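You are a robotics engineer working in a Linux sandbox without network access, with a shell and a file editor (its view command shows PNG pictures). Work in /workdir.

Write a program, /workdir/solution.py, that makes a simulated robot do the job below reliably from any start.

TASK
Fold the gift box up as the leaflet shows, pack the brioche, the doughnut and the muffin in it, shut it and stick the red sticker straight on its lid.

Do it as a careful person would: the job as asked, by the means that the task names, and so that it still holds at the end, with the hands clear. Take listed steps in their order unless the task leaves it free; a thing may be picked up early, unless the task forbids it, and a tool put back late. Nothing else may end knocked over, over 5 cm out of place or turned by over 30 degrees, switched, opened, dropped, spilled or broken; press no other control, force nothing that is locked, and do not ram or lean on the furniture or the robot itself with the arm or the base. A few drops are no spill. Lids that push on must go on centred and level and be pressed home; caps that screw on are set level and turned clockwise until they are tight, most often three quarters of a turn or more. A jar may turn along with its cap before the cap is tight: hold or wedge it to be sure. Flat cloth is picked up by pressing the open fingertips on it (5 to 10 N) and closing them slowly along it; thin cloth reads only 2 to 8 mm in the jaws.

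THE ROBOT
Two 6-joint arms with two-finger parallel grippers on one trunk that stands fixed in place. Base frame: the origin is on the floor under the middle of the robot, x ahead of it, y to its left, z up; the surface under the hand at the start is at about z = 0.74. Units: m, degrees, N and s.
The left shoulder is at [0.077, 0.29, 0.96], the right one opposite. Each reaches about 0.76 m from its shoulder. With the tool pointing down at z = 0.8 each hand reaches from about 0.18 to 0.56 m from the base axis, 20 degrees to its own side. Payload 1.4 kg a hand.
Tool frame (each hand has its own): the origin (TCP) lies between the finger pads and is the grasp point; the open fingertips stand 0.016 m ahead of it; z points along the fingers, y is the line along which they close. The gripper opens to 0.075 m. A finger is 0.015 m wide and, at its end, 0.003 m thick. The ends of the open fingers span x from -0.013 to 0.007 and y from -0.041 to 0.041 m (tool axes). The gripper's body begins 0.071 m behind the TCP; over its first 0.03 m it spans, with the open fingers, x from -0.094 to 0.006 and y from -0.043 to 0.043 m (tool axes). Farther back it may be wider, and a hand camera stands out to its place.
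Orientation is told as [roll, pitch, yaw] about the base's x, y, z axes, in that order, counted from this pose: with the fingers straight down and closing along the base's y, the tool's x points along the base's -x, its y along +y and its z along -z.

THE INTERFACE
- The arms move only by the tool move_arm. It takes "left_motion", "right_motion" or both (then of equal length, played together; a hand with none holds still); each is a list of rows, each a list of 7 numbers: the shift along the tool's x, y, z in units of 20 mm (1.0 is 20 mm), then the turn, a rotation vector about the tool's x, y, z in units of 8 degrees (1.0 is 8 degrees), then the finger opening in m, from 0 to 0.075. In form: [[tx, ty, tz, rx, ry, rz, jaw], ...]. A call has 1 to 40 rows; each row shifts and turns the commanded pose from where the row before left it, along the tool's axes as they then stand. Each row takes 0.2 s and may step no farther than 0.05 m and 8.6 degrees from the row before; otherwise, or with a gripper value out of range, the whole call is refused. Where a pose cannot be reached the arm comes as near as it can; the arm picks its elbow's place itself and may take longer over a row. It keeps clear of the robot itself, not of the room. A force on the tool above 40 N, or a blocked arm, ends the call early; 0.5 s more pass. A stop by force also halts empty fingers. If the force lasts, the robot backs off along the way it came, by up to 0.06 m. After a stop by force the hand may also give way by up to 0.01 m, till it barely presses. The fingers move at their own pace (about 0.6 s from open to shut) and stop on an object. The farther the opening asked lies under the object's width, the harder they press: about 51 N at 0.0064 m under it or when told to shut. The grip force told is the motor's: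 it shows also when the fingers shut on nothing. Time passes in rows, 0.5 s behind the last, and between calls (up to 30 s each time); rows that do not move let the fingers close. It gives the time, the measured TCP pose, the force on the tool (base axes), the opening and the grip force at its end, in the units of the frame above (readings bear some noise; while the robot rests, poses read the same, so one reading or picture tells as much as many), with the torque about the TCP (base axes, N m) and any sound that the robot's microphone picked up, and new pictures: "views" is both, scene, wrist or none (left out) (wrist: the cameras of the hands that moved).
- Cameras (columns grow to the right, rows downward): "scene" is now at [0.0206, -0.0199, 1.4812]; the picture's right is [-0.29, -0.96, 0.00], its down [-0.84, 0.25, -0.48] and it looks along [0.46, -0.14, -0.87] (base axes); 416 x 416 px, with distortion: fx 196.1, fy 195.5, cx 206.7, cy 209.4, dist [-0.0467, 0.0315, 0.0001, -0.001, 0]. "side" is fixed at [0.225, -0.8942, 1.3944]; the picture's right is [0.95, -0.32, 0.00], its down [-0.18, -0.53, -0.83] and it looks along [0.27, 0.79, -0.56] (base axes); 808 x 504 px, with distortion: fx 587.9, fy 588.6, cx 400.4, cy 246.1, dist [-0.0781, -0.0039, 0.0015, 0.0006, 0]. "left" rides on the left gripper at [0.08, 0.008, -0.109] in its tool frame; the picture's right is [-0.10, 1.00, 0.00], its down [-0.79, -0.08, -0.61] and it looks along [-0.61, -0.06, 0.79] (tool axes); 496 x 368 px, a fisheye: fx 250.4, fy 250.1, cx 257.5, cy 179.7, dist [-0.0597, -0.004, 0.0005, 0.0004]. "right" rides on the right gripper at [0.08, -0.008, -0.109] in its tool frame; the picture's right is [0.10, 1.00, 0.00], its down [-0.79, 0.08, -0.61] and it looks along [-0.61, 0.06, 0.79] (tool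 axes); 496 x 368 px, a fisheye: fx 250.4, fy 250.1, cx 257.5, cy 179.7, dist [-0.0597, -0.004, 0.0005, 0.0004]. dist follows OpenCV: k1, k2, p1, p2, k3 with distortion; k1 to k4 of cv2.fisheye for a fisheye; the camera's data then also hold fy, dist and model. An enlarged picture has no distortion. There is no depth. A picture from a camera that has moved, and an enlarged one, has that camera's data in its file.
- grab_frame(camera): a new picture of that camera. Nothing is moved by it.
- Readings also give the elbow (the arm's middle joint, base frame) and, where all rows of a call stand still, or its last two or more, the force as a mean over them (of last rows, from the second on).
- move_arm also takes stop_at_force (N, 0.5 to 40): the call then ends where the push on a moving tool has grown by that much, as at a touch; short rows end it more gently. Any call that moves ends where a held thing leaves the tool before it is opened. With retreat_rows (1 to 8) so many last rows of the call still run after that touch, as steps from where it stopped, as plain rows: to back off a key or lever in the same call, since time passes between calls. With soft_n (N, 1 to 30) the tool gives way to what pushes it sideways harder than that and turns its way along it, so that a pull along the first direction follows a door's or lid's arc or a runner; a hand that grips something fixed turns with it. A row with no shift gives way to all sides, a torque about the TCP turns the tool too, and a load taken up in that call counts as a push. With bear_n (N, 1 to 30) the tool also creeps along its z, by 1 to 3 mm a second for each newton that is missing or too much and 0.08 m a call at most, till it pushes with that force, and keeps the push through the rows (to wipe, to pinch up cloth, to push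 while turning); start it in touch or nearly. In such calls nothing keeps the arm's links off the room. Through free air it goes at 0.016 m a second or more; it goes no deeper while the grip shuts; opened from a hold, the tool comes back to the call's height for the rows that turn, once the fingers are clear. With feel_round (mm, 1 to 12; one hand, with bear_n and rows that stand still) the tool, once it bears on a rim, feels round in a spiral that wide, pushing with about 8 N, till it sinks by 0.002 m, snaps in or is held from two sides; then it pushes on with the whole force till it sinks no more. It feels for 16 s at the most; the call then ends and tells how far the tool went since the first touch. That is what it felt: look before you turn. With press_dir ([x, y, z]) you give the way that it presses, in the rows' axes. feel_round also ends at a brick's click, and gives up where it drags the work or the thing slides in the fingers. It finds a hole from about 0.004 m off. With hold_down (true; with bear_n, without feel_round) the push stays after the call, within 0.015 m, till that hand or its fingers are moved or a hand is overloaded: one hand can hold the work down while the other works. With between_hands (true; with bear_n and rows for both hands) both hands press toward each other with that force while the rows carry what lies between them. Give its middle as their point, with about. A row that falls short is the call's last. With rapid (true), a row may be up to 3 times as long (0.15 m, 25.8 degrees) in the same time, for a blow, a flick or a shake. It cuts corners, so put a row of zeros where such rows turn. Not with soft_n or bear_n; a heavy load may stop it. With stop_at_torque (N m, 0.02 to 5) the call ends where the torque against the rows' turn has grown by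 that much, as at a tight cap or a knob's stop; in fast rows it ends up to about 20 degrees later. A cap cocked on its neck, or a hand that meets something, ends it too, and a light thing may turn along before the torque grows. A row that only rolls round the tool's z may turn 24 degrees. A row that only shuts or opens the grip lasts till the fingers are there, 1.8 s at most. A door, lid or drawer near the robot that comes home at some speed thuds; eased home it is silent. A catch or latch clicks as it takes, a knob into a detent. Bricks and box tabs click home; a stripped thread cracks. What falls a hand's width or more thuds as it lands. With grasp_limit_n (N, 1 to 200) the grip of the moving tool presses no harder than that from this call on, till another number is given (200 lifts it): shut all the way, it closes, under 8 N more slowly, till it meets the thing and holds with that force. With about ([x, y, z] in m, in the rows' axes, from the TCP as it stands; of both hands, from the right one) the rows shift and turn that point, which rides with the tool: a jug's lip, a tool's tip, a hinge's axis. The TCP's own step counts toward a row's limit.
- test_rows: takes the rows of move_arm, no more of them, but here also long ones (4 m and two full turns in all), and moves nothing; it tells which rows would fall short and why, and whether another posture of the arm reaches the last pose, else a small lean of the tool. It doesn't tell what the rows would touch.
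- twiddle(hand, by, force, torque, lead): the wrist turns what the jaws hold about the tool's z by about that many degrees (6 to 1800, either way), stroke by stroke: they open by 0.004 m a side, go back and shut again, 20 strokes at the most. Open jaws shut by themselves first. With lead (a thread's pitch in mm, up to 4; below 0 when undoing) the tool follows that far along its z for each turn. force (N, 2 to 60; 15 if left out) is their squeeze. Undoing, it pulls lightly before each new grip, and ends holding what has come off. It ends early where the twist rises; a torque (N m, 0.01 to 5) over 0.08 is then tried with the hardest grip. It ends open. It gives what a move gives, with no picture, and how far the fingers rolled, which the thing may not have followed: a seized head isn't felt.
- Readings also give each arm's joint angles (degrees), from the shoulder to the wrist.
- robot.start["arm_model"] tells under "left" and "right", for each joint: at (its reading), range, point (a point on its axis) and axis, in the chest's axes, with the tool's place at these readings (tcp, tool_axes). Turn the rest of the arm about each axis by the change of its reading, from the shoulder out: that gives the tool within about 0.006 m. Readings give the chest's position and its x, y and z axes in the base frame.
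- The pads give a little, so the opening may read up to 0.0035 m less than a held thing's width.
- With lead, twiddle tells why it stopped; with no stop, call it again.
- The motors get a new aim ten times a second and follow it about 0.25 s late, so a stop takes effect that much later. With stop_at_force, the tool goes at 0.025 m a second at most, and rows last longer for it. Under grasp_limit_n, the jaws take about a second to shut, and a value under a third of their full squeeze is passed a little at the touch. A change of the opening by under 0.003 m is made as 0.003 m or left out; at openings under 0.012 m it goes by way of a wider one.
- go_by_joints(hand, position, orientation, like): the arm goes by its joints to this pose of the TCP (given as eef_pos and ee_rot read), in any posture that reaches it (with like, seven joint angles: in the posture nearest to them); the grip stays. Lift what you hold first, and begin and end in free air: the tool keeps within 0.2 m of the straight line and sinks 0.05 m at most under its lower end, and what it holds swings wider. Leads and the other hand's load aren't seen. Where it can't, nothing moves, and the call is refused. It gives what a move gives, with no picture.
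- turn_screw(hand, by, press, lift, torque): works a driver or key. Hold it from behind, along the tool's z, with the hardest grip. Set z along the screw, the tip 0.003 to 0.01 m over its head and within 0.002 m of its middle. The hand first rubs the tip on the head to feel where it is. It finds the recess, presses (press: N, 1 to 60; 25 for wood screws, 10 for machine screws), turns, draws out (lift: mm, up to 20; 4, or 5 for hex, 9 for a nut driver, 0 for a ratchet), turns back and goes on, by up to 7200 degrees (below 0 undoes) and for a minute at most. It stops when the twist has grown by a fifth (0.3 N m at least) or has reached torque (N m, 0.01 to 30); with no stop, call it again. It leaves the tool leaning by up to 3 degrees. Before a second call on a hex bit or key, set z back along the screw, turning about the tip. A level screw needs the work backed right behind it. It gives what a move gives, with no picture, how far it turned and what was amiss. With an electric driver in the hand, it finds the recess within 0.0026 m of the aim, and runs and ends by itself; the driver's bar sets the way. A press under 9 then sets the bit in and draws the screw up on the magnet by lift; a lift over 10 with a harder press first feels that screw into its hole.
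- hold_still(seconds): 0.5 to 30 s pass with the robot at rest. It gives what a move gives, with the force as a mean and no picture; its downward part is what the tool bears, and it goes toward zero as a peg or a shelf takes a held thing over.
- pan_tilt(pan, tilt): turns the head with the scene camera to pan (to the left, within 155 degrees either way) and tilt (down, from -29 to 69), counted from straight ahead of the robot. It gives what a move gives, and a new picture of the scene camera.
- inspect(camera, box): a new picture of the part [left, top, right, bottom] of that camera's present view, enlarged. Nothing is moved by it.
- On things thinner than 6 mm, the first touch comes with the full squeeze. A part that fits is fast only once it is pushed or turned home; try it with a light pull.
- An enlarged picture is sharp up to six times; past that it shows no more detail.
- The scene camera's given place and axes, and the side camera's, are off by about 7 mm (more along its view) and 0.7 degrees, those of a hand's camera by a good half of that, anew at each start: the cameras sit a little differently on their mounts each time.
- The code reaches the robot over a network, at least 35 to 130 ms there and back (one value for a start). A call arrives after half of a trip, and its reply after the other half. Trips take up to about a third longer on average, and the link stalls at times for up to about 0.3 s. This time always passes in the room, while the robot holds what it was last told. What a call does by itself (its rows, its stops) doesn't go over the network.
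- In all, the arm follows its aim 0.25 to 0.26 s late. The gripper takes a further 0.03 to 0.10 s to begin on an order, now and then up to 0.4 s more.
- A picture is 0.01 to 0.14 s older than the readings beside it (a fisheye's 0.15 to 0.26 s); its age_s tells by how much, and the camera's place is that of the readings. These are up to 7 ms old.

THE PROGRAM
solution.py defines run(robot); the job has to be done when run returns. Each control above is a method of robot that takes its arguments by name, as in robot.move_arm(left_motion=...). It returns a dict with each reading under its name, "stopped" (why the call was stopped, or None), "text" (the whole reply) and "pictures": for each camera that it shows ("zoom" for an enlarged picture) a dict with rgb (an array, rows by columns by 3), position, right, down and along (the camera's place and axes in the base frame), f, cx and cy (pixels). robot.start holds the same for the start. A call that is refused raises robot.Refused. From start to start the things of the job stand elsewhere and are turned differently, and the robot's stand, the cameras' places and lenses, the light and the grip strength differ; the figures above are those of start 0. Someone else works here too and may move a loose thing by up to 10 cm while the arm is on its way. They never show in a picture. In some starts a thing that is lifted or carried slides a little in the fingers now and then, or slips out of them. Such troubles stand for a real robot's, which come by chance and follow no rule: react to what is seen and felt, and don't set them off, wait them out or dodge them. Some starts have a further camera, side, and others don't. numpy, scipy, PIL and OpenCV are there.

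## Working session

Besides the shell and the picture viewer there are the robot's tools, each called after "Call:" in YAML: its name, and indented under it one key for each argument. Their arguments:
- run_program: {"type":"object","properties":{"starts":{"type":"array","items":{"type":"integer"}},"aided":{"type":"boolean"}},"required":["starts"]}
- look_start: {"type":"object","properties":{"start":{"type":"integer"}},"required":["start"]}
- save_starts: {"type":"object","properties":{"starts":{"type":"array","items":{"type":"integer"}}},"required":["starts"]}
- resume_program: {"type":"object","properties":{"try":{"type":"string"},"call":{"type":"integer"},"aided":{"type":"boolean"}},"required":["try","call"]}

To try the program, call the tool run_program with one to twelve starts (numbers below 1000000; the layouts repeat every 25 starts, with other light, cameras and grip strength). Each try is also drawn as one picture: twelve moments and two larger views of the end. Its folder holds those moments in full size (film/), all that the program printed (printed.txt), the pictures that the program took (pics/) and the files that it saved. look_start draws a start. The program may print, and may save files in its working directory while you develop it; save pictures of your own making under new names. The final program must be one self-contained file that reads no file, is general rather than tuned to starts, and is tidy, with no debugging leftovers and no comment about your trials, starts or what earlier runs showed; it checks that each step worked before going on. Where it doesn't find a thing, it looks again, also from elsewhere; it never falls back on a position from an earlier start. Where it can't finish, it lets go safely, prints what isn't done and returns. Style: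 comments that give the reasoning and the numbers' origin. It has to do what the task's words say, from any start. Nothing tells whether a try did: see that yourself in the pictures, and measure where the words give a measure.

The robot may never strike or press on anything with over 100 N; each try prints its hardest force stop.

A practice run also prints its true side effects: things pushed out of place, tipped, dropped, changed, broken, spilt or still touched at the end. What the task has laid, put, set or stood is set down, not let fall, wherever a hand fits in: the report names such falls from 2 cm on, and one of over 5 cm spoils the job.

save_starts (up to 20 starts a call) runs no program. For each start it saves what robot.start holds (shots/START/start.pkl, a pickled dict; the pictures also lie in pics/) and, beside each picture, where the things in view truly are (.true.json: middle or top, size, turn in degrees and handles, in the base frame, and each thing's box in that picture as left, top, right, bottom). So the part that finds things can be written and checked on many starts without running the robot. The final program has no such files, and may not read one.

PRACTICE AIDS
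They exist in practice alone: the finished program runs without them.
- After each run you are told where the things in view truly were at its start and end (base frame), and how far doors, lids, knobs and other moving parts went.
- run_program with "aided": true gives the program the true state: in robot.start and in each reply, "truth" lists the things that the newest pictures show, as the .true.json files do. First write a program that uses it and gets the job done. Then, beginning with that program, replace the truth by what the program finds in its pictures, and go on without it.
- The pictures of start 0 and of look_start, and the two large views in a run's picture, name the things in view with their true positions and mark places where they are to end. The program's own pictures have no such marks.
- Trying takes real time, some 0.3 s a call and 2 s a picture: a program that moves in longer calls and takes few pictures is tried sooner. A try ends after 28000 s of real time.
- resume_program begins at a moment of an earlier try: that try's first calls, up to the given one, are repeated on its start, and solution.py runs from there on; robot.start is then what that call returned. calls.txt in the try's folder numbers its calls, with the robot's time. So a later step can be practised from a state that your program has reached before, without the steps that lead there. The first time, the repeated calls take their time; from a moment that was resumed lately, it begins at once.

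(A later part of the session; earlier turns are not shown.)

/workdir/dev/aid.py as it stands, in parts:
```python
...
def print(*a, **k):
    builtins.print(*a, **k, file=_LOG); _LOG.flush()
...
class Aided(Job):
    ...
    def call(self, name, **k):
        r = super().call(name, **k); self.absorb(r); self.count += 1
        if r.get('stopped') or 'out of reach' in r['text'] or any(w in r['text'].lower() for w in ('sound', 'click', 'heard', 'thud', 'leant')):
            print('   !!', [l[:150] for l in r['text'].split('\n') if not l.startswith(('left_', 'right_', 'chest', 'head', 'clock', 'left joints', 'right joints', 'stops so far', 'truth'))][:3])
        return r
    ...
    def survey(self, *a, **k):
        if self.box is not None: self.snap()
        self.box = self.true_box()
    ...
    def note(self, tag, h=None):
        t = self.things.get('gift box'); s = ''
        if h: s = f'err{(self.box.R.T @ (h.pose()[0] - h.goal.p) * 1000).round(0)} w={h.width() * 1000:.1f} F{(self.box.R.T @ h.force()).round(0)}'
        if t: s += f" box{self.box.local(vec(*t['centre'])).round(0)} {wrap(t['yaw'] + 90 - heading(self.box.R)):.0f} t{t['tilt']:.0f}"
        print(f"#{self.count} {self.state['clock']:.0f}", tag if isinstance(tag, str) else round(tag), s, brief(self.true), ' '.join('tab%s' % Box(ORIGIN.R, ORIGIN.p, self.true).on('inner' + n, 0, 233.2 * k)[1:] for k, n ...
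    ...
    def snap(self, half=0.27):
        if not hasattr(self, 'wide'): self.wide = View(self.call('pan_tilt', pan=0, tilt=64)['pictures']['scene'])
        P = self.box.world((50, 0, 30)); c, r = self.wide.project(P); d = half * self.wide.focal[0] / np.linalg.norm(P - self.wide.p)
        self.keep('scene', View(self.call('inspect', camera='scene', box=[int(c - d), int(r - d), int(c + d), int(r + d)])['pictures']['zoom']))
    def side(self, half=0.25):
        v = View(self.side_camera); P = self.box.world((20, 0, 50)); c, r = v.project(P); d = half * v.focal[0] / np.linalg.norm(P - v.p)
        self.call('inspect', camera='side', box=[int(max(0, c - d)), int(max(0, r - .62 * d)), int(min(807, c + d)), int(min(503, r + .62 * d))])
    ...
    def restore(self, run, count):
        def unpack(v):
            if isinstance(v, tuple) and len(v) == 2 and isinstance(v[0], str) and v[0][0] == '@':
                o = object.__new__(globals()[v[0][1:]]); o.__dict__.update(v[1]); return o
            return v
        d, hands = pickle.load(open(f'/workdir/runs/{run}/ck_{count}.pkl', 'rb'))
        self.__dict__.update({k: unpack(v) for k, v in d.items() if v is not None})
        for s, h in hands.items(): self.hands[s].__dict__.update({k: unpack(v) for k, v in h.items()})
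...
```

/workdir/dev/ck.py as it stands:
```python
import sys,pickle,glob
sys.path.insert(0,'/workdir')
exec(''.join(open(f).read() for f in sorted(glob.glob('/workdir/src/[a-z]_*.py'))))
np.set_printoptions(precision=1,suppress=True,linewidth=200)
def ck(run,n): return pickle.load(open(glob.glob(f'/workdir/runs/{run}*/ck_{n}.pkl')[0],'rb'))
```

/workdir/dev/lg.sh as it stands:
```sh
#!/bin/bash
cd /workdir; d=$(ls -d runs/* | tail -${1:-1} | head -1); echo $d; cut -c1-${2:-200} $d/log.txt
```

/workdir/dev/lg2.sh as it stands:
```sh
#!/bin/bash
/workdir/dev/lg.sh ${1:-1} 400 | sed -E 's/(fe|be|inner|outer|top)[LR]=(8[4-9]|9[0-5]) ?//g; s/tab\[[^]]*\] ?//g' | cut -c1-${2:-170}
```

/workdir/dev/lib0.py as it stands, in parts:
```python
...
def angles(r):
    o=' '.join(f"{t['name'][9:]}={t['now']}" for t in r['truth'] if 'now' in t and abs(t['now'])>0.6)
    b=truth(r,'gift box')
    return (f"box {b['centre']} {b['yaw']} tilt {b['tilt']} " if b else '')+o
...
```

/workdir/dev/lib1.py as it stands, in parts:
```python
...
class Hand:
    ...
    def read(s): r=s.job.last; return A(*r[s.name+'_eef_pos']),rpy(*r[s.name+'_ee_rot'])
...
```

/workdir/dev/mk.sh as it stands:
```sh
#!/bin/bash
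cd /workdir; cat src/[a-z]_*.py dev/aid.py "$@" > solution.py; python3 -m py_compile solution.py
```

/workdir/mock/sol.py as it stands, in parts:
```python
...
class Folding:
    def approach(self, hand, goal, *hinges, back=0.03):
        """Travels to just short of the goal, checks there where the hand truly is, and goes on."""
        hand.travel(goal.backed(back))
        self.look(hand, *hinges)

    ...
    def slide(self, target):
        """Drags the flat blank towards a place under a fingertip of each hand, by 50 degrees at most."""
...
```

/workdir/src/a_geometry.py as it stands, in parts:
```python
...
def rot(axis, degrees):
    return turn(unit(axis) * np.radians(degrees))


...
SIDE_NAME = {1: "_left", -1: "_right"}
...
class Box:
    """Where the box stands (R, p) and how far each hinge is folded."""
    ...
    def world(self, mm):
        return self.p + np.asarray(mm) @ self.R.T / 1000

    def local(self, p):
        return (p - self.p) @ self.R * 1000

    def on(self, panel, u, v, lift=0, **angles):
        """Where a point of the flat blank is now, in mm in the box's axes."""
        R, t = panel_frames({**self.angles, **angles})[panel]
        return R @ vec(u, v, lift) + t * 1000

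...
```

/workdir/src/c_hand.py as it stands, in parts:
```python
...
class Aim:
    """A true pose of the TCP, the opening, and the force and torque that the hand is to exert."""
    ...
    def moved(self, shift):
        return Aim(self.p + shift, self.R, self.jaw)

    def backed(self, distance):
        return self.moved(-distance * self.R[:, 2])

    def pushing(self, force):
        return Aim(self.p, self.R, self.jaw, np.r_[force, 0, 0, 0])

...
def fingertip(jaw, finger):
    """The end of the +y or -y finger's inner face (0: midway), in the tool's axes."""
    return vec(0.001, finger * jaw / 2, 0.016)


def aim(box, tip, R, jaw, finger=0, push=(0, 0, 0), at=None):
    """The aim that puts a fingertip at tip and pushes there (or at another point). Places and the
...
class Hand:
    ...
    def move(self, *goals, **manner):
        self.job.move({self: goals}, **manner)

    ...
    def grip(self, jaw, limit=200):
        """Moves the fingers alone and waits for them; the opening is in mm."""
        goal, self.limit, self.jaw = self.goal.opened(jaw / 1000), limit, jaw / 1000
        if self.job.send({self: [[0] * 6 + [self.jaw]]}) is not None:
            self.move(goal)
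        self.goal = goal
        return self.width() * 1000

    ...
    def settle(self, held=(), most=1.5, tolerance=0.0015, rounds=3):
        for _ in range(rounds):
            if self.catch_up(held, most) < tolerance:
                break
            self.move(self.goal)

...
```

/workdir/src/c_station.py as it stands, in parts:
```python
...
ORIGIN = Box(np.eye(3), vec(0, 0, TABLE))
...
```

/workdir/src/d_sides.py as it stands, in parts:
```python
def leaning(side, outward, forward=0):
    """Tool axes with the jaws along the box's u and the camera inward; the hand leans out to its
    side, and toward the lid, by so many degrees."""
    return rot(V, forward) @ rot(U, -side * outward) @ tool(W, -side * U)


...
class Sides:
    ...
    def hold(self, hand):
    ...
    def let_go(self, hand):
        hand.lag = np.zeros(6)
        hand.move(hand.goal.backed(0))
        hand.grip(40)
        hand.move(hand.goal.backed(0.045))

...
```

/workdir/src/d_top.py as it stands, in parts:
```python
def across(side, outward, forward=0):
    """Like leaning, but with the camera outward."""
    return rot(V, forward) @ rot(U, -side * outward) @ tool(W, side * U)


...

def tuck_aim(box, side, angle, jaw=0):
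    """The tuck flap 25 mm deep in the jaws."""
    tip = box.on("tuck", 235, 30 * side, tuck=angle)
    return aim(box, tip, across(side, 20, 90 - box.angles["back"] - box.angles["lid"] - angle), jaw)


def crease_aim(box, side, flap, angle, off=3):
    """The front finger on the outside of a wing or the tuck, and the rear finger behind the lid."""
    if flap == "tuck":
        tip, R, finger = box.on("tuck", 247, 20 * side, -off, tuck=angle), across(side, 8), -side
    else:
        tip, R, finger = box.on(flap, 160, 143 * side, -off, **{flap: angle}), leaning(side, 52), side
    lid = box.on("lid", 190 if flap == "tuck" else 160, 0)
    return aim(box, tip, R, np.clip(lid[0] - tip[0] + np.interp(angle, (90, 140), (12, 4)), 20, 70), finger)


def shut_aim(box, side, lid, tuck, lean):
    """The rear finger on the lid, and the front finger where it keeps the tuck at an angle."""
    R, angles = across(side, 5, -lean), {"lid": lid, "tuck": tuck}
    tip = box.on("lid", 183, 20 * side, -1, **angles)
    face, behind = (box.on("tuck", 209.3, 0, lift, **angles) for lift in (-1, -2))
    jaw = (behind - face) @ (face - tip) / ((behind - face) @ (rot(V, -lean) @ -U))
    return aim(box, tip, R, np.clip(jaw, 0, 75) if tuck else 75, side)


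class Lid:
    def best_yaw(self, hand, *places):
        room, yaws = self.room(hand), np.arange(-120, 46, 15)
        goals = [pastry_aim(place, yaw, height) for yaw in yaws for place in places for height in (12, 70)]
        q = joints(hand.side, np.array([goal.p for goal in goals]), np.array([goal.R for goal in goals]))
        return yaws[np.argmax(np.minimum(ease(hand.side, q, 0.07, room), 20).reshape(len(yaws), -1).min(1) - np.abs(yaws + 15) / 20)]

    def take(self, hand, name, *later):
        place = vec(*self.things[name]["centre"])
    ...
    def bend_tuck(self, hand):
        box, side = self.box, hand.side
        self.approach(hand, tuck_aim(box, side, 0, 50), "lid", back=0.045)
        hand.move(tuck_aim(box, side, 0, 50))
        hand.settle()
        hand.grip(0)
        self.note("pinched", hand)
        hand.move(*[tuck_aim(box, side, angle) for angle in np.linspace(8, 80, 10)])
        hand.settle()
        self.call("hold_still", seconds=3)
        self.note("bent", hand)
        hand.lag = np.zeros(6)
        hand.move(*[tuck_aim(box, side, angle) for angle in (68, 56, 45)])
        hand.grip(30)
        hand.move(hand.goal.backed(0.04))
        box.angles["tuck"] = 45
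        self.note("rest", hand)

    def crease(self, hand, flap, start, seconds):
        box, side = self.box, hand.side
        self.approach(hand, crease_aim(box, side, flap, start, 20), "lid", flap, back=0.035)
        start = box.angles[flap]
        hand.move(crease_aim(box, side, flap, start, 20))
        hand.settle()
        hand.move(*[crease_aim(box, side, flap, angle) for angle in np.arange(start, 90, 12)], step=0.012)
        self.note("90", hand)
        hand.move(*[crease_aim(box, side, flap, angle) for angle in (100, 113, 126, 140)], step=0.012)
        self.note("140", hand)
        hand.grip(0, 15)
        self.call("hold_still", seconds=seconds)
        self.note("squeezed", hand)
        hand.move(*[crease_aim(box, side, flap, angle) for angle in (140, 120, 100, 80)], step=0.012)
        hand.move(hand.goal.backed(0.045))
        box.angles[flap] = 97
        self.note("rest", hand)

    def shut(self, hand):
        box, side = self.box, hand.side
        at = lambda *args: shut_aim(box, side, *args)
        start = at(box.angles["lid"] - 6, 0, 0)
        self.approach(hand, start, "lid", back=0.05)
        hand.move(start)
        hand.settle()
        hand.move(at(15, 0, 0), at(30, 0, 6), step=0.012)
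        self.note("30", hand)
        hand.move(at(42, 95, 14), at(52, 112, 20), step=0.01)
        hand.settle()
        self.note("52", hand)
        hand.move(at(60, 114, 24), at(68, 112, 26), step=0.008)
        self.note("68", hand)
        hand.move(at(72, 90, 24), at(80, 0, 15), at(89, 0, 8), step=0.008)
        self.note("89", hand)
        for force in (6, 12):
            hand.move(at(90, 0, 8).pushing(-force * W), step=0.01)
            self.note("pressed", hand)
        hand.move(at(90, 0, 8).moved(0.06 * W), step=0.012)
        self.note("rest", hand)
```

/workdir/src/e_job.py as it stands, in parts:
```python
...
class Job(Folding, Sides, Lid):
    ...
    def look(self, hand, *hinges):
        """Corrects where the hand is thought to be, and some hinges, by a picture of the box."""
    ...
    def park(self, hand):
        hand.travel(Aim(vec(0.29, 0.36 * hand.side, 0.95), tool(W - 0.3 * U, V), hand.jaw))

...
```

```bash
cd /workdir; dev/lg2.sh
```

```text
runs/043_start18
#266 420 taken -15 f=1.0 err[-0.  0. -1.] w=32.8 F[-0.  1.  0.] box[-1. -0.  3.] 0 t2 front=89 back=87 
muffin [-2.2 -7.9 -2.6] 0.4
#273 426 put f=0.8 err[ 3. -2.  8.] w=32.8 F[-0. -1.  1.] box[-1. -0.  3.] 0 t2 front=89 back=87 
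muffin [-2.4 -8.1 -2. ]
#284 439 taken -15 f=1.5 err[-1.  1. -0.] w=33.6 F[-0. -1.  0.] box[-1.  1.  3.] 0 t2 front=89 back=87 
doughnut [-0.6 -5.8 -4. ] 0.3
#288 443 put f=0.7 err[2. 1. 1.] w=33.6 F[-1. -1.  0.] box[-1.  1.  3.] 0 t2 front=89 back=87 
doughnut [-0.6 -6.9 -3.2]
#300 458 taken -75 f=0.9 err[-0.  0. -0.] w=32.2 F[-1.  0.  0.] box[-1.  1.  3.] 0 t2 front=89 back=87 
brioche [-1.4 -1.7 -4.6] 1.0
#305 463 put f=0.3 err[ 0. -1.  2.] w=32.2 F[0. 0. 0.] box[-1.  1.  3.] 0 t2 front=89 back=87 
brioche [ 0.  -1.  -4.6]
station 14.146725762625396
carried to [390. -20. 740.] 0.0
#322 494 back_ear_left err[ 1. -0.  1.] w=0.8 F[-0.  1. -0.] box[0. 0. 3.] 0 t2 front=89 back=88 beL=160 
#324 496 rest err[ 1.  2. -2.] w=0.8 F[ 1. -1. -1.] box[0. 0. 3.] 0 t2 front=89 back=88 
#334 510 front_ear_left err[-1. -1. -0.] w=0.8 F[-0. -1.  0.] box[0. 0. 3.] 0 t2 front=89 back=88 feL=155 
#336 513 rest err[-0. -0.  0.] w=0.8 F[0. 0. 2.] box[0. 0. 3.] 0 t2 front=89 back=88 
CHECKPOINT 336 ears
#341 519 rolled err[ 0.  1. -1.] w=1.2 F[-0.  1.  1.] box[ 0.  0. 14.] 1 t6 front=89 back=88 
#343 523 under err[-1.  1. -2.] w=0.8 F[ 0.  1. -0.] box[-3. -5.  2.] 1 t1 front=89 back=88 innerL=8 outerL=13 topL=9 
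#344 526 up err[-2.  1. -0.] w=48.2 F[ 1.  0. -0.] box[-3. -5.  2.] 1 t1 front=89 back=88 innerL=4 outerL=82 topL=5 
#345 527 in err[-3. -1.  2.] w=48.2 F[-1.  2.  1.] box[-3. -5.  2.] 1 t1 front=89 back=88 innerL=12 topL=34 
#349 533 over err[ 1. -3. -0.] w=38.2 F[-1. -1.  2.] box[-3. -5.  2.] 1 t1 front=88 back=88 innerL=18 topL=104 
#350 535 low err[4. 2. 1.] w=26.8 F[-2. -1.  2.] box[-3. -5.  2.] 1 t1 front=88 back=88 innerL=58 topL=103 
   !! ['stopped in row 1 (right hand): the force on the tool passed its limit at 40 N (the readings are from after the stop); the commanded pose is now the me']
#353 539 squeezed err[4. 3. 1.] w=5.8 F[1. 1. 1.] box[-3. -5.  1.] 0 t0 front=88 back=88 innerL=107 topL=74 
#355 541 up err[ 0. -3. -4.] w=12.0 F[ 1. -1. -1.] box[-3. -5.  2.] 0 t1 front=89 back=88 topL=78 
#357 543 pushed err[-1. -2. -3.] w=6.2 F[ 1. -0.  8.] box[-3. -6.  2.] 0 t1 front=89 back=88 innerL=105 topL=75 
#358 545 pushed err[-2. -3. -1.] w=6.2 F[ 0.  0. 13.] box[-3. -5.  1.] 0 t0 front=88 back=88 innerL=99 topL=81 
   !! ['heard: click, click']
#359 546 pushed err[-2. -3.  2.] w=6.4 F[-2.  2. 19.] box[-3. -5.  1.] 0 t0 front=88 back=88 
#361 548 open err[ 1. -3.  3.] w=30.2 F[-0.  0.  0.] box[-3. -5.  2.] 0 t1 front=88 back=88 
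#362 550 rest err[-2. -1. -5.] w=30.2 F[ 0. -0. -0.] box[-3. -5.  2.] 0 t1 front=88 back=88 
#362 550 sides  box[-3. -5.  2.] 0 t1 front=88 back=88 
9.02673485638406
carried to [ 360. -110.  740.] -22.5
#377 575 taken -75 f=1.3 err[-1. -1. -1.] w=33.4 F[0. 0. 0.] box[0. 0. 1.] 0 t0 front=89 back=89 
brioche [-1.7 -1.2 -3.7] 1.0
#386 587 put f=0.9 err[ 1. -1.  4.] w=33.2 F[ 1. -1. -0.] box[0. 0. 1.] 0 t0 front=89 back=89 
brioche [-0.4 -1.7 -2.2]
#388 589 packed err[-1.  3. -5.] w=58.2 F[ 0. -0. -0.] box[-1. -3.  1.] 1 t0 front=89 back=89 
brioche [ -3.5 -66.1  19. ]
#393 600 taken -15 f=0.9 err[ 0.  0. -2.] w=33.2 F[ 0. -1.  1.] box[-1. -3.  1.] 1 t0 front=89 back=89 
doughnut [-0.  -1.4 -2.2] 1.5
#402 610 put f=0.8 err[ 2. -1.  4.] w=33.2 F[ 0. -0.  0.] box[-1. -3.  1.] 1 t0 front=89 back=89 
doughnut [ 1.5 -3.6 -7.7]
#404 612 packed err[-3.  4. -6.] w=58.0 F[ 1. -1. -1.] box[-1. -3.  1.] 1 t0 front=89 back=89 
doughnut [-1.1 -2.6 20. ]
#411 624 taken -15 f=0.8 err[ 0.  1. -1.] w=33.6 F[-1. -0.  0.] box[-1. -3.  1.] 1 t0 front=89 back=89 
muffin [-2.5 -5.  -2.4] 0.7
#419 633 put f=0.8 err[ 2. -1.  2.] w=33.6 F[0. 1. 1.] box[-1. -3.  1.] 1 t0 front=89 back=89 
muffin [-1.6 -5.5 -4.4]
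#421 636 packed err[ 1.  2. -8.] w=57.6 F[ 0. -0. -1.] box[-1. -3.  1.] 1 t0 front=89 back=89 
muffin [-2.4 54.  20. ]
#423 640 packed  box[0. 0. 1.] 0 t0 front=89 back=89 
#429 647 pinched err[0. 1. 0.] w=1.2 F[-0. -1.  0.] box[0. 0. 1.] 0 t0 front=89 back=90 
#432 656 bent err[-0.  0.  1.] w=1.2 F[0. 0. 1.] box[31. -1.  4.] 2 t3 front=89 back=91 lid=12 tuck=64 
#435 660 rest err[-2. -1. -3.] w=30.0 F[ 1.  0. -1.] box[10. -1.  1.] 1 t0 front=89 back=91 tuck=35 
#443 668 90 err[3. 0. 5.] w=50.0 F[1. 1. 2.] box[0. 0. 1.] 0 t0 front=89 back=91 lid=12 tuck=46 
#444 670 140 err[-8. -1. 16.] w=30.6 F[-2. -0.  6.] box[0. 0. 1.] 0 t0 front=89 back=91 lid=15 tuck=109 
#446 680 squeezed err[0. 0. 9.] w=3.6 F[-1.  0.  5.] box[-4.  1.  1.] 0 t0 front=89 back=91 lid=6 tuck=172 
#448 683 rest err[-3.  1. -2.] w=48.4 F[-0. -1. -0.] box[-4.  1.  1.] -1 t0 front=89 back=91 tuck=103 
#451 686 tuck  box[0. 0. 1.] 0 t0 front=89 back=91 tuck=103 
```

```bash
cd /workdir
python3 - <<'E'
p='src/d_top.py'; s=open(p).read()
s=s.replace("def tuck_aim(box, side, angle, jaw=0):","def tuck_aim(box, side, angle, jaw=0, press=0):").replace('''box.angles["lid"] - angle), jaw)''','''box.angles["lid"] - angle), jaw,
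               0, -press * W, at=box.on("lid", 209.3, 30 * side))''')
s=s.replace("[tuck_aim(box, side, angle) for angle in np.linspace(8, 80, 10)]","[tuck_aim(box, side, angle, press=6) for angle in np.linspace(0, 80, 11)]").replace("[tuck_aim(box, side, angle) for angle in (68, 56, 45)]","[tuck_aim(box, side, angle, press=press) for angle, press in ((68, 5), (56, 3), (45, 0))]")
open(p,'w').write(s)
E
cat > dev/e24.py <<'E'
def experiment(j, L, R):
    j.restore('043_start18', 451)
    for h in (L, R): h.limit = 200
    for h, o in ((L, R), (R, L)):
        j.hold(o); o.move(o.goal.pushing(-12 * W))
        j.crease(h, 'wing' + SIDE_NAME[h.side], 0, 1); j.park(h); j.let_go(o); j.park(o); j.survey()
    j.side(); j.note('wings')
    j.shut(R); j.park(R); j.side(); j.snap(); j.note('end')
E
dev/mk.sh dev/e24.py
```

```text
(no output)
```

Call:
resume_program:
  try: "043_start18"
  call: 451
  aided: true

```text
start 18: the program ran to its end; ended at 788 s after 60 calls; force stops 1, the hardest at 40 N; side effects: gift box front is still touched; gift box right side is still touched; picture: runs/044_start18/film.png
truly, at the start (base frame, m): gift box middle [0.347, -0.084, 0.741], turned -59.0 degrees; brioche middle [0.295, 0.195, 0.757]; gift box inside top [0.35, -0.082, 0.742], turned -59.0 degrees; doughnut middle [0.386, 0.196, 0.758]; muffin middle [0.475, 0.192, 0.758]; red sticker middle [0.473, -0.453, 0.815], turned -110.0 degrees; gift box left back ear middle [0.343, 0.073, 0.741], turned to 0.0 degrees (shut 90.0, open 0.0); gift box left inner wall middle [0.241, 0.09, 0.741], turned to 0.0 degrees (shut 90.0, open 0.0); gift box left wall top middle [0.256, 0.065, 0.741], turned to 0.0 degrees (shut 90.0, open 0.0); cocoa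 bun packet middle [0.355, -0.74, 0.819], turned -90.0 degrees; gift box left outer wall middle [0.272, 0.039, 0.741], turned to 0.0 degrees (shut 90.0, open 0.0); gift box left lid wing middle [0.417, 0.108, 0.741], turned to 0.0 degrees (shut 90.0, open 0.0); label feeder middle [0.518, -0.469, 0.777], turned -110.0 degrees; sugared bun packet middle [0.445, -0.74, 0.819], turned -85.0 degrees; gift box left front ear middle [0.209, -0.009, 0.741], turned to -0.0 degrees (shut 90.0, open 0.0); gift box back wall middle [0.415, -0.043, 0.741], turned to -0.0 degrees (shut 90.0, open 0.0)
truly, at the end (base frame, m): gift box middle [0.259, -0.079, 0.742], turned -117.0 degrees; brioche middle [0.223, -0.134, 0.76]; gift box inside top [0.263, -0.081, 0.743], turned -117.0 degrees; doughnut middle [0.257, -0.079, 0.761]; muffin middle [0.283, -0.028, 0.762]; red sticker middle [0.473, -0.453, 0.815], turned -110.0 degrees; gift box right lid wing middle [0.234, -0.186, 0.849], turned to 96.1 degrees (shut 90.0, open 0.0); gift box right wall top middle [0.206, -0.18, 0.797], turned to 85.2 degrees (shut 90.0, open 0.0); gift box right outer wall middle [0.206, -0.182, 0.769], turned to 89.5 degrees (shut 90.0, open 0.0); gift box right inner wall middle [0.208, -0.178, 0.77], turned to 94.0 degrees (shut 90.0, open 0.0); gift box tuck flap middle [0.277, -0.09, 0.894], turned to 103.1 degrees (shut 90.0, open 0.0); gift box lid middle [0.301, -0.102, 0.85], turned to 1.7 degrees (shut 90.0, open 0.0); gift box right front ear middle [0.18, -0.167, 0.767], turned to 89.5 degrees (shut 90.0, open 0.0); label feeder middle [0.518, -0.469, 0.777], turned -110.0 degrees; gift box back wall middle [0.305, -0.103, 0.771], turned to 90.6 degrees (shut 90.0, open 0.0); gift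 box front wall middle [0.212, -0.055, 0.769], turned to 89.5 degrees (shut 90.0, open 0.0)
truly, parts that move: gift box left back ear turns from 90 (shut) to 0 (open) degrees: 0 at the start, 0 to 170.8 on the way, 89.5 at the end; gift box left inner wall turns from 90 (shut) to 0 (open) degrees: 0 at the start, 0 to 106.8 on the way, 92 at the end; gift box left wall top turns from 90 (shut) to 0 (open) degrees: 0 at the start, 0 to 103.7 on the way, 88.2 at the end; gift box left outer wall turns from 90 (shut) to 0 (open) degrees: 0 at the start, 0 to 90.5 on the way, 89.5 at the end; gift box left lid wing turns from 90 (shut) to 0 (open) degrees: 0 at the start, 0 to 172 on the way, 96.4 at the end; gift box left front ear turns from 90 (shut) to 0 (open) degrees: -0 at the start, -0.8 to 164.2 on the way, 89.5 at the end; gift box back wall turns from 90 (shut) to 0 (open) degrees: -0 at the start, -0 to 91.4 on the way, 90.6 at the end; gift box front wall turns from 90 (shut) to 0 (open) degrees: 88.8 at the start, 87.6 to 90.9 on the way, 89.5 at the end
```

```bash
cd /workdir; dev/lg2.sh
```

```text
runs/044_start18
#456 694 holding err[1. 1. 0.] w=1.2 F[-1. -0. -0.] box[1. 0. 3.] 0 t3 front=89 back=91 tuck=103 
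#461 705 90 err[ 4.  6. -3.] w=47.2 F[2. 2. 0.] box[0. 0. 5.] 0 t4 front=91 back=91 tuck=103 wingL=72 
#462 706 140 err[-1.  5. -6.] w=29.2 F[-0.  1. -0.] box[0. 0. 3.] 0 t2 front=88 back=91 tuck=103 wingL=134 
#464 711 squeezed err[ 5.  4. -1.] w=4.8 F[-0.  0. -1.] box[0. 0. 4.] 0 t3 front=90 back=91 tuck=103 wingL=172 
#466 713 rest err[ 0. -0. -3.] w=45.8 F[-2. -0.  1.] box[0. 0. 3.] 0 t2 front=89 back=91 tuck=103 wingL=96 
#478 735 holding err[ 1. -1. -0.] w=1.2 F[-1.  0.  1.] box[0. 0. 2.] 0 t1 front=89 back=90 tuck=103 wingL=96 
#485 748 90 err[ 2. -2.  0.] w=47.8 F[ 2. -2. -1.] box[0. 0. 3.] 0 t2 front=90 back=90 tuck=103 wingL=96 wingR=86 
#486 749 140 err[-0.  1. -1.] w=29.2 F[ 0. -1. -0.] box[0. 0. 1.] 0 t0 front=88 back=90 tuck=103 wingL=96 wingR=140 
#488 754 squeezed err[5. 1. 1.] w=5.4 F[ 1. -3. -1.] box[0. 0. 2.] 0 t1 front=89 back=90 tuck=103 wingL=96 wingR=172 
#490 757 rest err[1. 3. 1.] w=45.6 F[-0.  1. -0.] box[0. 0. 2.] 0 t1 front=89 back=91 tuck=103 wingL=96 wingR=96 
#497 770 wings  box[0. 0. 1.] 0 t0 front=89 back=91 tuck=103 wingL=96 wingR=96 
#501 776 30 err[ 0. -1. -3.] w=75.0 F[-0. -0. -0.] box[-39.   0.   1.] -1 t0 front=89 back=91 lid=3 tuck=103 wingL=96 wingR=96 
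#503 778 52 err[-0. -1. -0.] w=46.2 F[-0.  1.  1.] box[-61.   0.   1.] 1 t0 front=89 back=91 lid=6 tuck=104 wingL=96 wingR=96 
#504 779 68 err[ 9.  1. 16.] w=46.0 F[ 0. -1.  7.] box[-61.   1.   1.] 0 t0 front=89 back=91 lid=10 tuck=110 wingL=96 wingR=96 
#505 781 89 err[16.  2. 20.] w=75.0 F[-1. -2. 13.] box[-88.   3.   5.] 0 t4 front=89 back=90 tuck=111 wingL=96 wingR=96 
#506 782 pressed err[17.  2. 21.] w=75.0 F[ 1. -1. 17.] box[-88.   3.   5.] 0 t4 front=89 back=90 tuck=111 wingL=96 wingR=96 
#507 783 pressed err[19.  3. 20.] w=75.0 F[ 1. -2. 22.] box[-88.   3.   6.] 0 t5 front=89 back=90 tuck=115 wingL=96 wingR=96 
#508 785 rest err[-1. -1. -2.] w=75.0 F[-0. -0.  0.] box[-88.   3.   1.] 0 t0 front=89 back=90 tuck=103 wingL=96 wingR=96 
#511 788 end  box[-104.   -2.    2.] -6 t1 front=90 back=91 tuck=103 wingL=96 wingR=96 
```

```bash
cd /workdir
python3 - <<'E'
p='src/d_top.py'; s=open(p).read()
old=s[s.index("def shut_aim"):s.index("class Lid")]
new='''def fork_aim(box, side, lid, tuck, press=0, jaw=20):
    """The corner between lid and tuck in the fork of the fingers, one fingertip on each face."""
    lean, angles = np.clip(lid - 35, -10, 22), {"lid": lid, "tuck": tuck}
    corner = box.on("lid", 209.3, 20 * side, **angles)
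    faces = [box.on(*spot, 20 * side, **angles) - corner for spot in (("lid", 208.3), ("tuck", 210.3))]
    along = np.linalg.lstsq(np.c_[faces[0], -faces[1]], (20 - 2) * rot(V, -lean) @ U, rcond=None)[0][0]
    tip = box.on("lid", 209.3 - along, 20 * side, -0.75, **angles)
    return aim(box, tip, across(side, 5, -lean), jaw, side, -press * W)


'''
s=s.replace(old,new)
old=s[s.index("    def shut(self"):]
new='''    def shut(self, hand):
        box, side = self.box, hand.side
        at = lambda *args: fork_aim(box, side, *args)
        self.approach(hand, at(0, 104).moved(0.003 * box.R[:, 0]), "lid", "tuck", back=0.03)
        start = box.angles["lid"]
        hand.move(at(start, 104).moved(0.003 * box.R[:, 0]).backed(0.008))
        hand.settle()
        hand.move(at(start, 112, 3), step=0.008)
        self.note("0", hand)
        hand.move(*[at(lid, 112, 3) for lid in np.linspace(start, 30, 5)], step=0.012)
        self.note("30", hand)
        hand.move(at(40, 112, 3), at(50, 112, 3), step=0.01)
        self.note("50", hand)
        hand.move(at(58, 112, 3), at(66, 112, 3), step=0.008)
        self.note("66", hand)
        hand.move(at(74, 108, 3), step=0.008)
        self.note("74", hand)
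        hand.move(at(77, 108, 2, 40), at(89, 108, 2, 40), step=0.008)
        self.note("89", hand)
        for force in (6, 12):
            hand.move(at(90, 108, force, 40), step=0.01)
            self.note("pressed", hand)
        hand.move(at(90, 108, 0, 40).moved(0.06 * W), step=0.012)
        self.note("rest", hand)
'''
s=s.replace(old,new); open(p,'w').write(s)
E
cat > dev/e24.py <<'E'
def experiment(j, L, R):
    j.restore('044_start18', 497)
    j.shut(R); j.park(R); j.side(); j.snap(); j.note('end')
E
dev/mk.sh dev/e24.py; python3 - <<'E'
exec(open('/workdir/dev/ck.py').read())
b=Box(ORIGIN.R,ORIGIN.p,{'back':90})
for l,t,jw in ((0,104,20),(0,112,20),(30,112,20),(66,112,20),(74,108,20),(89,108,40)):
    g=fork_aim(b,-1,l,t,0,jw); print(l,[b.local(g.p+g.R@fingertip(g.jaw,k)) for k in (-1,1)],b.on('lid',209.3,-20,lid=l))
E
```

```text
0 [array([ 52.8, -20. , 150.5]), array([ 33.1, -20. , 154. ])] [ 52.  -20.  158.1]
0 [array([ 52.8, -20. , 147.8]), array([ 33.1, -20. , 151.2])] [ 52.  -20.  158.1]
30 [array([ 10. , -20. , 130.7]), array([ -9.9, -20. , 132.5])] [  1.3 -20.  144.5]
66 [array([-24.2, -20. ,  91.3]), array([-42.8, -20. ,  83.8])] [-40.7 -20.   97.8]
74 [array([-28.3, -20. ,  80.3]), array([-46.8, -20. ,  72.9])] [-45.6 -20.   84.5]
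89 [array([-30.6, -20. ,  58.7]), array([-67.7, -20. ,  43.8])] [-49.5 -20.   58.3]
```

Call:
resume_program:
  try: "044_start18"
  call: 497
  aided: true

```text
start 18: the program ran to its end; ended at 792 s after 15 calls; force stops 0; side effects: none; picture: runs/045_start18/film.png
truly, at the start (base frame, m): gift box middle [0.347, -0.084, 0.741], turned -59.0 degrees; brioche middle [0.295, 0.195, 0.757]; gift box inside top [0.35, -0.082, 0.742], turned -59.0 degrees; doughnut middle [0.386, 0.196, 0.758]; muffin middle [0.475, 0.192, 0.758]; red sticker middle [0.473, -0.453, 0.815], turned -110.0 degrees; gift box left back ear middle [0.343, 0.073, 0.741], turned to 0.0 degrees (shut 90.0, open 0.0); gift box left inner wall middle [0.241, 0.09, 0.741], turned to 0.0 degrees (shut 90.0, open 0.0); gift box left wall top middle [0.256, 0.065, 0.741], turned to 0.0 degrees (shut 90.0, open 0.0); cocoa bun packet middle [0.355, -0.74, 0.819], turned -90.0 degrees; gift box left outer wall middle [0.272, 0.039, 0.741], turned to 0.0 degrees (shut 90.0, open 0.0); gift box left lid wing middle [0.417, 0.108, 0.741], turned to 0.0 degrees (shut 90.0, open 0.0); label feeder middle [0.518, -0.469, 0.777], turned -110.0 degrees; sugared bun packet middle [0.445, -0.74, 0.819], turned -85.0 degrees; gift box left front ear middle [0.209, -0.009, 0.741], turned to -0.0 degrees (shut 90.0, open 0.0); gift box back wall middle [0.415, -0.043, 0.741], turned to -0.0 degrees (shut 90.0, open 0.0)
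truly, at the end (base frame, m): gift box middle [0.34, -0.116, 0.741], turned -113.0 degrees; brioche middle [0.314, -0.174, 0.759]; gift box inside top [0.344, -0.117, 0.742], turned -113.0 degrees; doughnut middle [0.341, -0.116, 0.76]; muffin middle [0.363, -0.064, 0.76]; red sticker middle [0.473, -0.453, 0.815], turned -110.0 degrees; gift box right lid wing middle [0.296, -0.211, 0.811], turned to 96.2 degrees (shut 90.0, open 0.0); gift box right wall top middle [0.297, -0.221, 0.797], turned to 85.2 degrees (shut 90.0, open 0.0); gift box right outer wall middle [0.296, -0.223, 0.769], turned to 89.5 degrees (shut 90.0, open 0.0); gift box right inner wall middle [0.298, -0.218, 0.77], turned to 94.0 degrees (shut 90.0, open 0.0); gift box lid middle [0.349, -0.119, 0.827], turned to 52.8 degrees (shut 90.0, open 0.0); gift box tuck flap middle [0.302, -0.1, 0.833], turned to 102.7 degrees (shut 90.0, open 0.0); gift box back wall middle [0.388, -0.135, 0.769], turned to 91.3 degrees (shut 90.0, open 0.0); label feeder middle [0.518, -0.469, 0.777], turned -110.0 degrees; gift box front wall middle [0.292, -0.096, 0.769], turned to 89.4 degrees (shut 90.0, open 0.0); gift box left lid wing middle [0.377, -0.017, 0.811], turned to 96.4 degrees (shut 90.0, open 0.0)
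truly, parts that move: gift box left back ear turns from 90 (shut) to 0 (open) degrees: 0 at the start, 0 to 0 on the way, 0 at the end; gift box left inner wall turns from 90 (shut) to 0 (open) degrees: 0 at the start, 0 to 92.1 on the way, 92 at the end; gift box left wall top turns from 90 (shut) to 0 (open) degrees: 0 at the start, 0 to 88.2 on the way, 88.1 at the end; gift box left outer wall turns from 90 (shut) to 0 (open) degrees: 0 at the start, 0 to 89.6 on the way, 89.5 at the end; gift box left lid wing turns from 90 (shut) to 0 (open) degrees: 0 at the start, 0 to 172 on the way, 96.4 at the end; gift box left front ear turns from 90 (shut) to 0 (open) degrees: -0 at the start, -0 to -0 on the way, -0 at the end; gift box back wall turns from 90 (shut) to 0 (open) degrees: -0 at the start, -0 to 91.4 on the way, 91.3 at the end; gift box right lid wing turns from 90 (shut) to 0 (open) degrees: 1.2 at the start, 1.2 to 172 on the way, 96.2 at the end
```

```bash
cd /workdir; dev/lg2.sh
```

```text
runs/045_start18
#501 775 0 err[-2. -1. -5.] w=21.6 F[1. 1. 1.] box[0. 0. 1.] 0 t0 front=89 back=90 tuck=124 wingL=96 wingR=96 
#502 777 30 err[ 3. -0. -3.] w=19.0 F[1. 1. 4.] box[-4.  0.  1.] -1 t0 front=89 back=91 lid=26 tuck=133 wingL=96 wingR=96 
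#503 779 50 err[-1.  0. -5.] w=19.0 F[1. 1. 1.] box[-4.  0.  1.] -1 t0 front=89 back=91 lid=52 tuck=131 wingL=96 wingR=96 
#504 780 66 err[-1.  0. -2.] w=19.0 F[1. 1. 2.] box[-5.  1.  1.] -1 t0 front=89 back=91 lid=66 tuck=130 wingL=96 wingR=96 
#505 781 74 err[-1.  1. -1.] w=19.6 F[0. 1. 3.] box[-5.  1.  1.] -1 t0 front=89 back=91 lid=74 tuck=127 wingL=96 wingR=96 
#506 783 89 err[-0.  0. -0.] w=39.8 F[1. 1. 2.] box[-8.  0.  1.] -1 t0 front=89 back=91 lid=89 tuck=102 wingL=96 wingR=96 
#507 784 pressed err[-3.  0. -2.] w=40.0 F[-0. -1.  5.] box[-9. -0.  1.] -2 t0 front=89 back=91 lid=92 tuck=102 wingL=96 wingR=96 
#508 785 pressed err[-3. -1. -3.] w=40.2 F[ 1. -0. 12.] box[-9. -0.  1.] -2 t0 front=89 back=91 lid=92 tuck=102 wingL=96 wingR=96 
#509 787 rest err[-3. -2. -5.] w=39.8 F[ 0.  0. -0.] box[-15.  -8.   1.] -2 t0 front=89 back=91 lid=53 tuck=103 wingL=96 wingR=96 
#512 792 end  box[-15.  -8.   1.] -2 t0 front=89 back=91 lid=53 tuck=103 wingL=96 wingR=96 
```

```bash
cd /workdir
python3 - <<'E'
p='src/d_top.py'; s=open(p).read()
old=s[s.index("def crease_aim"):s.index("class Lid")]
new='''def wing_aim(box, side, angle, off=3):
    """The front finger on the outside of a wing, and the rear finger behind the lid."""
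    name = "wing" + SIDE_NAME[side]
    tip = box.on(name, 160, 143 * side, -off, **{name: angle})
    jaw = box.on("lid", 160, 0)[0] - tip[0] + np.interp(angle, (90, 140), (12, 4))
    return aim(box, tip, leaning(side, 52), np.clip(jaw, 20, 70), side)


def fork_aim(box, side, lid, tuck, press=0, off=1, gap=0):
    """The corner between lid and tuck in the fork of the fingers: the front fingertip is off the
    tuck by so many mm, and the rear one off the lid by the gap."""
    lean, angles = np.clip(lid - 33, -12, 24), {"lid": lid, "tuck": tuck}
    tip = box.on("tuck", 241, 20 * side, -off, **angles)
    face, behind = (box.on("lid", 209.3, 0, lift, **angles) for lift in (-0.75, -1.75))
    jaw = (behind - face) @ (face - tip) / ((behind - face) @ rot(V, -lean) @ U)
    return aim(box, tip, across(side, 5, -lean), jaw + gap, -side, -press * W)


def lid_aim(box, side, lid, press=0):
    """The rear finger on the lid, and the front finger clear of the box."""
    lean = np.interp(lid, (70, 90), (24, 12))
    return aim(box, box.on("lid", 180, 20 * side, -1, lid=lid), across(side, 5, -lean), 52, side, -press * W)


'''
s=s.replace(old,new)
old=s[s.index("    def crease(self"):]
new='''    def bend_wing(self, hand):
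        box, side = self.box, hand.side
        name = "wing" + SIDE_NAME[side]
        at = lambda *args: wing_aim(box, side, *args)
        self.approach(hand, at(box.angles[name], 20), "lid", name, back=0.035)
        start = box.angles[name]
        hand.move(at(start, 20))
        hand.settle()
        hand.move(*[at(angle) for angle in (*np.arange(start, 90, 12), 100, 113, 126, 140)], step=0.012)
        hand.grip(0, 15)
        self.call("hold_still", seconds=0.5)
        self.note("squeezed", hand)
        hand.move(*[at(angle) for angle in (140, 120, 100, 80)], at(80).backed(0.045), step=0.015)
        box.angles[name] = 95
        self.note("rest", hand)

    def shut(self, hand):
        box, side = self.box, hand.side
        at = lambda *args, **more: fork_aim(box, side, *args, **more)
        self.approach(hand, at(box.angles["lid"], box.angles["tuck"], gap=15), "lid", "tuck", back=0.04)
        lid, tuck = box.angles["lid"], box.angles["tuck"]
        print("seen", lid, tuck)
        hand.move(at(lid, tuck, gap=15).moved(0.015 * W))
        hand.settle()
        hand.move(*[at(lid, angle, angle / 40, gap=12) for angle in np.linspace(tuck, 95, 5)], step=0.01)
        self.note("95", hand)
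        hand.move(at(lid, 106, 3, gap=4), at(lid, 114, 3), step=0.01)
        self.note("114", hand)
        hand.move(*[at(angle, 114, 3) for angle in np.linspace(lid, 30, 5)], step=0.012)
        self.note("30", hand)
        hand.move(at(40, 114, 3), at(50, 114, 3), step=0.012)
        self.note("50", hand)
        hand.move(at(58, 114, 2), at(68, 112, 2), step=0.008)
        self.note("68", hand)
        hand.move(lid_aim(box, side, 72, 1), lid_aim(box, side, 80, 1), lid_aim(box, side, 90, 3), step=0.008)
        self.call("hold_still", seconds=6)
        self.note("90", hand)
        hand.move(lid_aim(box, side, 90).moved(0.06 * W), step=0.012)
        box.angles.update(lid=90, tuck=88)
        self.note("rest", hand)
'''
s=s.replace(old,new).replace("np.linspace(0, 80, 11)","np.linspace(0, 84, 11)"); open(p,'w').write(s)
E
cat > dev/e24.py <<'E'
def experiment(j, L, R):
    j.restore('043_start18', 423)
    for h in (L, R): h.limit = 200
    for h, o in ((L, R), (R, L)):
        j.hold(o); o.move(o.goal.pushing(-12 * W))
        j.bend_wing(h); j.park(h); j.let_go(o); j.park(o); j.survey()
    j.note('wings')
    j.bend_tuck(R); j.park(R); j.survey(); j.note('tuck')
    j.shut(R); j.park(R); j.side(); j.survey(); j.note('end')
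E
dev/mk.sh dev/e24.py
```

```text
(no output)
```

Call:
resume_program:
  try: "043_start18"
  call: 423
  aided: true

```text
start 18: the program ran to its end; ended at 769 s after 70 calls; force stops 1, the hardest at 40 N; side effects: none; picture: runs/046_start18/film.png
truly, at the start (base frame, m): gift box middle [0.347, -0.084, 0.741], turned -59.0 degrees; brioche middle [0.295, 0.195, 0.757]; gift box inside top [0.35, -0.082, 0.742], turned -59.0 degrees; doughnut middle [0.386, 0.196, 0.758]; muffin middle [0.475, 0.192, 0.758]; red sticker middle [0.473, -0.453, 0.815], turned -110.0 degrees; gift box left back ear middle [0.343, 0.073, 0.741], turned to 0.0 degrees (shut 90.0, open 0.0); gift box left inner wall middle [0.241, 0.09, 0.741], turned to 0.0 degrees (shut 90.0, open 0.0); gift box left wall top middle [0.256, 0.065, 0.741], turned to 0.0 degrees (shut 90.0, open 0.0); cocoa bun packet middle [0.355, -0.74, 0.819], turned -90.0 degrees; gift box left outer wall middle [0.272, 0.039, 0.741], turned to 0.0 degrees (shut 90.0, open 0.0); gift box left lid wing middle [0.417, 0.108, 0.741], turned to 0.0 degrees (shut 90.0, open 0.0); label feeder middle [0.518, -0.469, 0.777], turned -110.0 degrees; sugared bun packet middle [0.445, -0.74, 0.819], turned -85.0 degrees; gift box left front ear middle [0.209, -0.009, 0.741], turned to -0.0 degrees (shut 90.0, open 0.0); gift box back wall middle [0.415, -0.043, 0.741], turned to -0.0 degrees (shut 90.0, open 0.0)
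truly, at the end (base frame, m): gift box middle [0.351, -0.113, 0.741], turned -111.0 degrees; brioche middle [0.326, -0.171, 0.759]; gift box inside top [0.355, -0.114, 0.742], turned -111.0 degrees; doughnut middle [0.352, -0.112, 0.76]; muffin middle [0.371, -0.059, 0.76]; red sticker middle [0.473, -0.453, 0.815], turned -110.0 degrees; gift box right lid wing middle [0.31, -0.21, 0.811], turned to 95.6 degrees (shut 90.0, open 0.0); gift box right wall top middle [0.311, -0.219, 0.797], turned to 85.2 degrees (shut 90.0, open 0.0); gift box right outer wall middle [0.31, -0.221, 0.769], turned to 89.5 degrees (shut 90.0, open 0.0); gift box right inner wall middle [0.312, -0.217, 0.77], turned to 94.0 degrees (shut 90.0, open 0.0); gift box right front ear middle [0.284, -0.209, 0.767], turned to 89.5 degrees (shut 90.0, open 0.0); gift box lid middle [0.36, -0.116, 0.827], turned to 53.1 degrees (shut 90.0, open 0.0); gift box tuck flap middle [0.299, -0.093, 0.848], turned to 55.0 degrees (shut 90.0, open 0.0); label feeder middle [0.518, -0.469, 0.777], turned -110.0 degrees; gift box back wall middle [0.399, -0.131, 0.769], turned to 91.3 degrees (shut 90.0, open 0.0); gift box front wall middle [0.303, -0.095, 0.769], turned to 90.5 degrees (shut 90.0, open 0.0)
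truly, parts that move: gift box left back ear turns from 90 (shut) to 0 (open) degrees: 0 at the start, 0 to 170.8 on the way, 89.5 at the end; gift box left inner wall turns from 90 (shut) to 0 (open) degrees: 0 at the start, 0 to 106.8 on the way, 92 at the end; gift box left wall top turns from 90 (shut) to 0 (open) degrees: 0 at the start, 0 to 103.7 on the way, 88.2 at the end; gift box left outer wall turns from 90 (shut) to 0 (open) degrees: 0 at the start, 0 to 90.5 on the way, 89.6 at the end; gift box left lid wing turns from 90 (shut) to 0 (open) degrees: 0 at the start, 0 to 172 on the way, 95.2 at the end; gift box left front ear turns from 90 (shut) to 0 (open) degrees: -0 at the start, -0.8 to 164.2 on the way, 89.5 at the end; gift box back wall turns from 90 (shut) to 0 (open) degrees: -0 at the start, -0 to 91.4 on the way, 91.3 at the end; gift box front wall turns from 90 (shut) to 0 (open) degrees: 88.8 at the start, 87.6 to 90.5 on the way, 90.5 at the end
```

```bash
cd /workdir; dev/lg2.sh
```

```text
runs/046_start18
#427 646 holding err[-0. -1. -0.] w=1.2 F[-0. -0. -1.] box[-1. -0.  3.] 0 t3 front=89 back=89 
#434 660 squeezed err[ 4.  2. -1.] w=4.8 F[ 1.  2. -0.] box[-2.  0.  4.] 0 t3 front=90 back=89 wingL=172 
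#435 662 rest err[-2. -2. -5.] w=45.8 F[ 2.  0. -1.] box[-2.  0.  3.] 0 t2 front=89 back=90 wingL=95 
#446 682 holding err[ 2. -1.  1.] w=1.2 F[ 1. -1.  1.] box[3. 1. 2.] 0 t2 front=89 back=90 wingL=95 
#455 699 squeezed err[ 4. -0.  2.] w=5.4 F[ 1. -1. -1.] box[1. 0. 3.] -1 t2 front=90 back=90 wingL=95 wingR=172 
#456 701 rest err[-1.  2. -1.] w=45.4 F[ 1.  1. -0.] box[1. 0. 2.] -1 t1 front=89 back=91 wingL=95 wingR=96 
#462 714 wings  box[0. 0. 1.] 0 t0 front=89 back=90 wingL=95 wingR=96 
#468 721 pinched err[-0.  1. -1.] w=1.2 F[ 0. -0. -1.] box[1. 0. 1.] 0 t0 front=89 back=90 wingL=95 wingR=96 
#473 732 bent err[-1.  1. -3.] w=1.2 F[-2.  1. 12.] box[-1. -0.  3.] 1 t2 front=89 back=90 lid=5 tuck=82 wingL=95 wingR=96 
#476 736 rest err[-1.  1. -3.] w=30.0 F[-1. -1. -0.] box[-2.  0.  1.] 1 t0 front=89 back=90 tuck=45 wingL=95 wingR=96 
#478 740 tuck  box[0. 0. 1.] 0 t0 front=89 back=90 tuck=45 wingL=95 wingR=96 
seen 0.7983091743282094 45.55823824395814
#483 748 95 err[-2. -1.  2.] w=46.4 F[-1. -0.  4.] box[0. 0. 1.] 0 t0 front=89 back=90 lid=6 tuck=84 wingL=95 wingR=96 
#484 750 114 err[-5. -0.  1.] w=31.2 F[0. 2. 4.] box[0. 0. 1.] 0 t0 front=89 back=90 lid=8 tuck=106 wingL=95 wingR=96 
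#485 751 30 err[-4. -0. -1.] w=34.4 F[0. 2. 4.] box[0. 0. 1.] 0 t0 front=89 back=91 lid=34 tuck=107 wingL=95 wingR=96 
#486 753 50 err[-5.  0. -3.] w=34.6 F[-1.  1.  2.] box[0. 0. 1.] 0 t0 front=89 back=91 lid=55 tuck=106 wingL=95 wingR=96 
#487 755 68 err[-4. -2. -1.] w=40.4 F[-1. -0.  1.] box[ 9. -1.  1.] 2 t0 front=89 back=91 lid=72 tuck=85 wingL=95 wingR=96 
#489 763 90 err[ 0. -0.  2.] w=52.0 F[-1. -0.  3.] box[ 4. -1.  1.] 0 t0 front=90 back=91 lid=87 tuck=55 wingL=95 wingR=96 
#490 765 rest err[-1. -1. -2.] w=52.0 F[0. 1. 0.] box[ 2. -2.  1.] -1 t0 front=90 back=91 lid=53 tuck=55 wingL=95 wingR=96 
#493 769 end  box[0. 0. 1.] 0 t0 front=90 back=91 lid=53 tuck=55 wingL=95 wingR=96 
```

```bash
cd /workdir; python3 - <<'E'
p='src/d_top.py'; s=open(p).read()
old=s[s.index("        hand.move(*[at(angle, 114, 3) for angle in np.linspace(lid, 30, 5)]"):s.index("        self.call(\"hold_still\", seconds=6)")]
new='''        hand.move(*[at(angle, 114, 3) for angle in np.linspace(lid, 28, 5)], step=0.012)
        self.note("28", hand)
        hand.grip(hand.jaw * 1000 - 5)
        self.note("squeezed", hand)
        box.angles.update(lid=31, tuck=116)
        self.look(hand, "lid", "tuck")
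        print("seen", box.angles["lid"], box.angles["tuck"])
        # From here on the hand turns with the lid, so that the fingertips need not slide.
        held, hinge, start = hand.goal, box.world(box.on("lid", 107.8, 0)), box.angles["lid"]
        for part in (np.linspace(start, 54, 5)[1:], (60, 66, 70)):
            swings = [rot(box.R[:, 1], start - angle) for angle in part]
            hand.move(*[Aim(hinge + R @ (held.p - hinge), R @ held.R, held.jaw).pushing(-2 * W) for R in swings], step=0.012)
            self.note(part[-1], hand)
        hand.move(lid_aim(box, side, 72, 1), step=0.008)
        self.note("72", hand)
        hand.move(lid_aim(box, side, 80, 1), lid_aim(box, side, 90, 3), step=0.008)
'''
s=s.replace(old,new).replace("np.interp(lid, (70, 90), (24, 12))","np.interp(lid, (70, 90), (36, 20))"); open(p,'w').write(s)
E
cat > dev/e24.py <<'E'
def experiment(j, L, R):
    j.restore('046_start18', 478)
    j.shut(R); j.park(R); j.side(); j.survey(); j.note('end')
E
dev/mk.sh dev/e24.py
```

```text
(no output)
```

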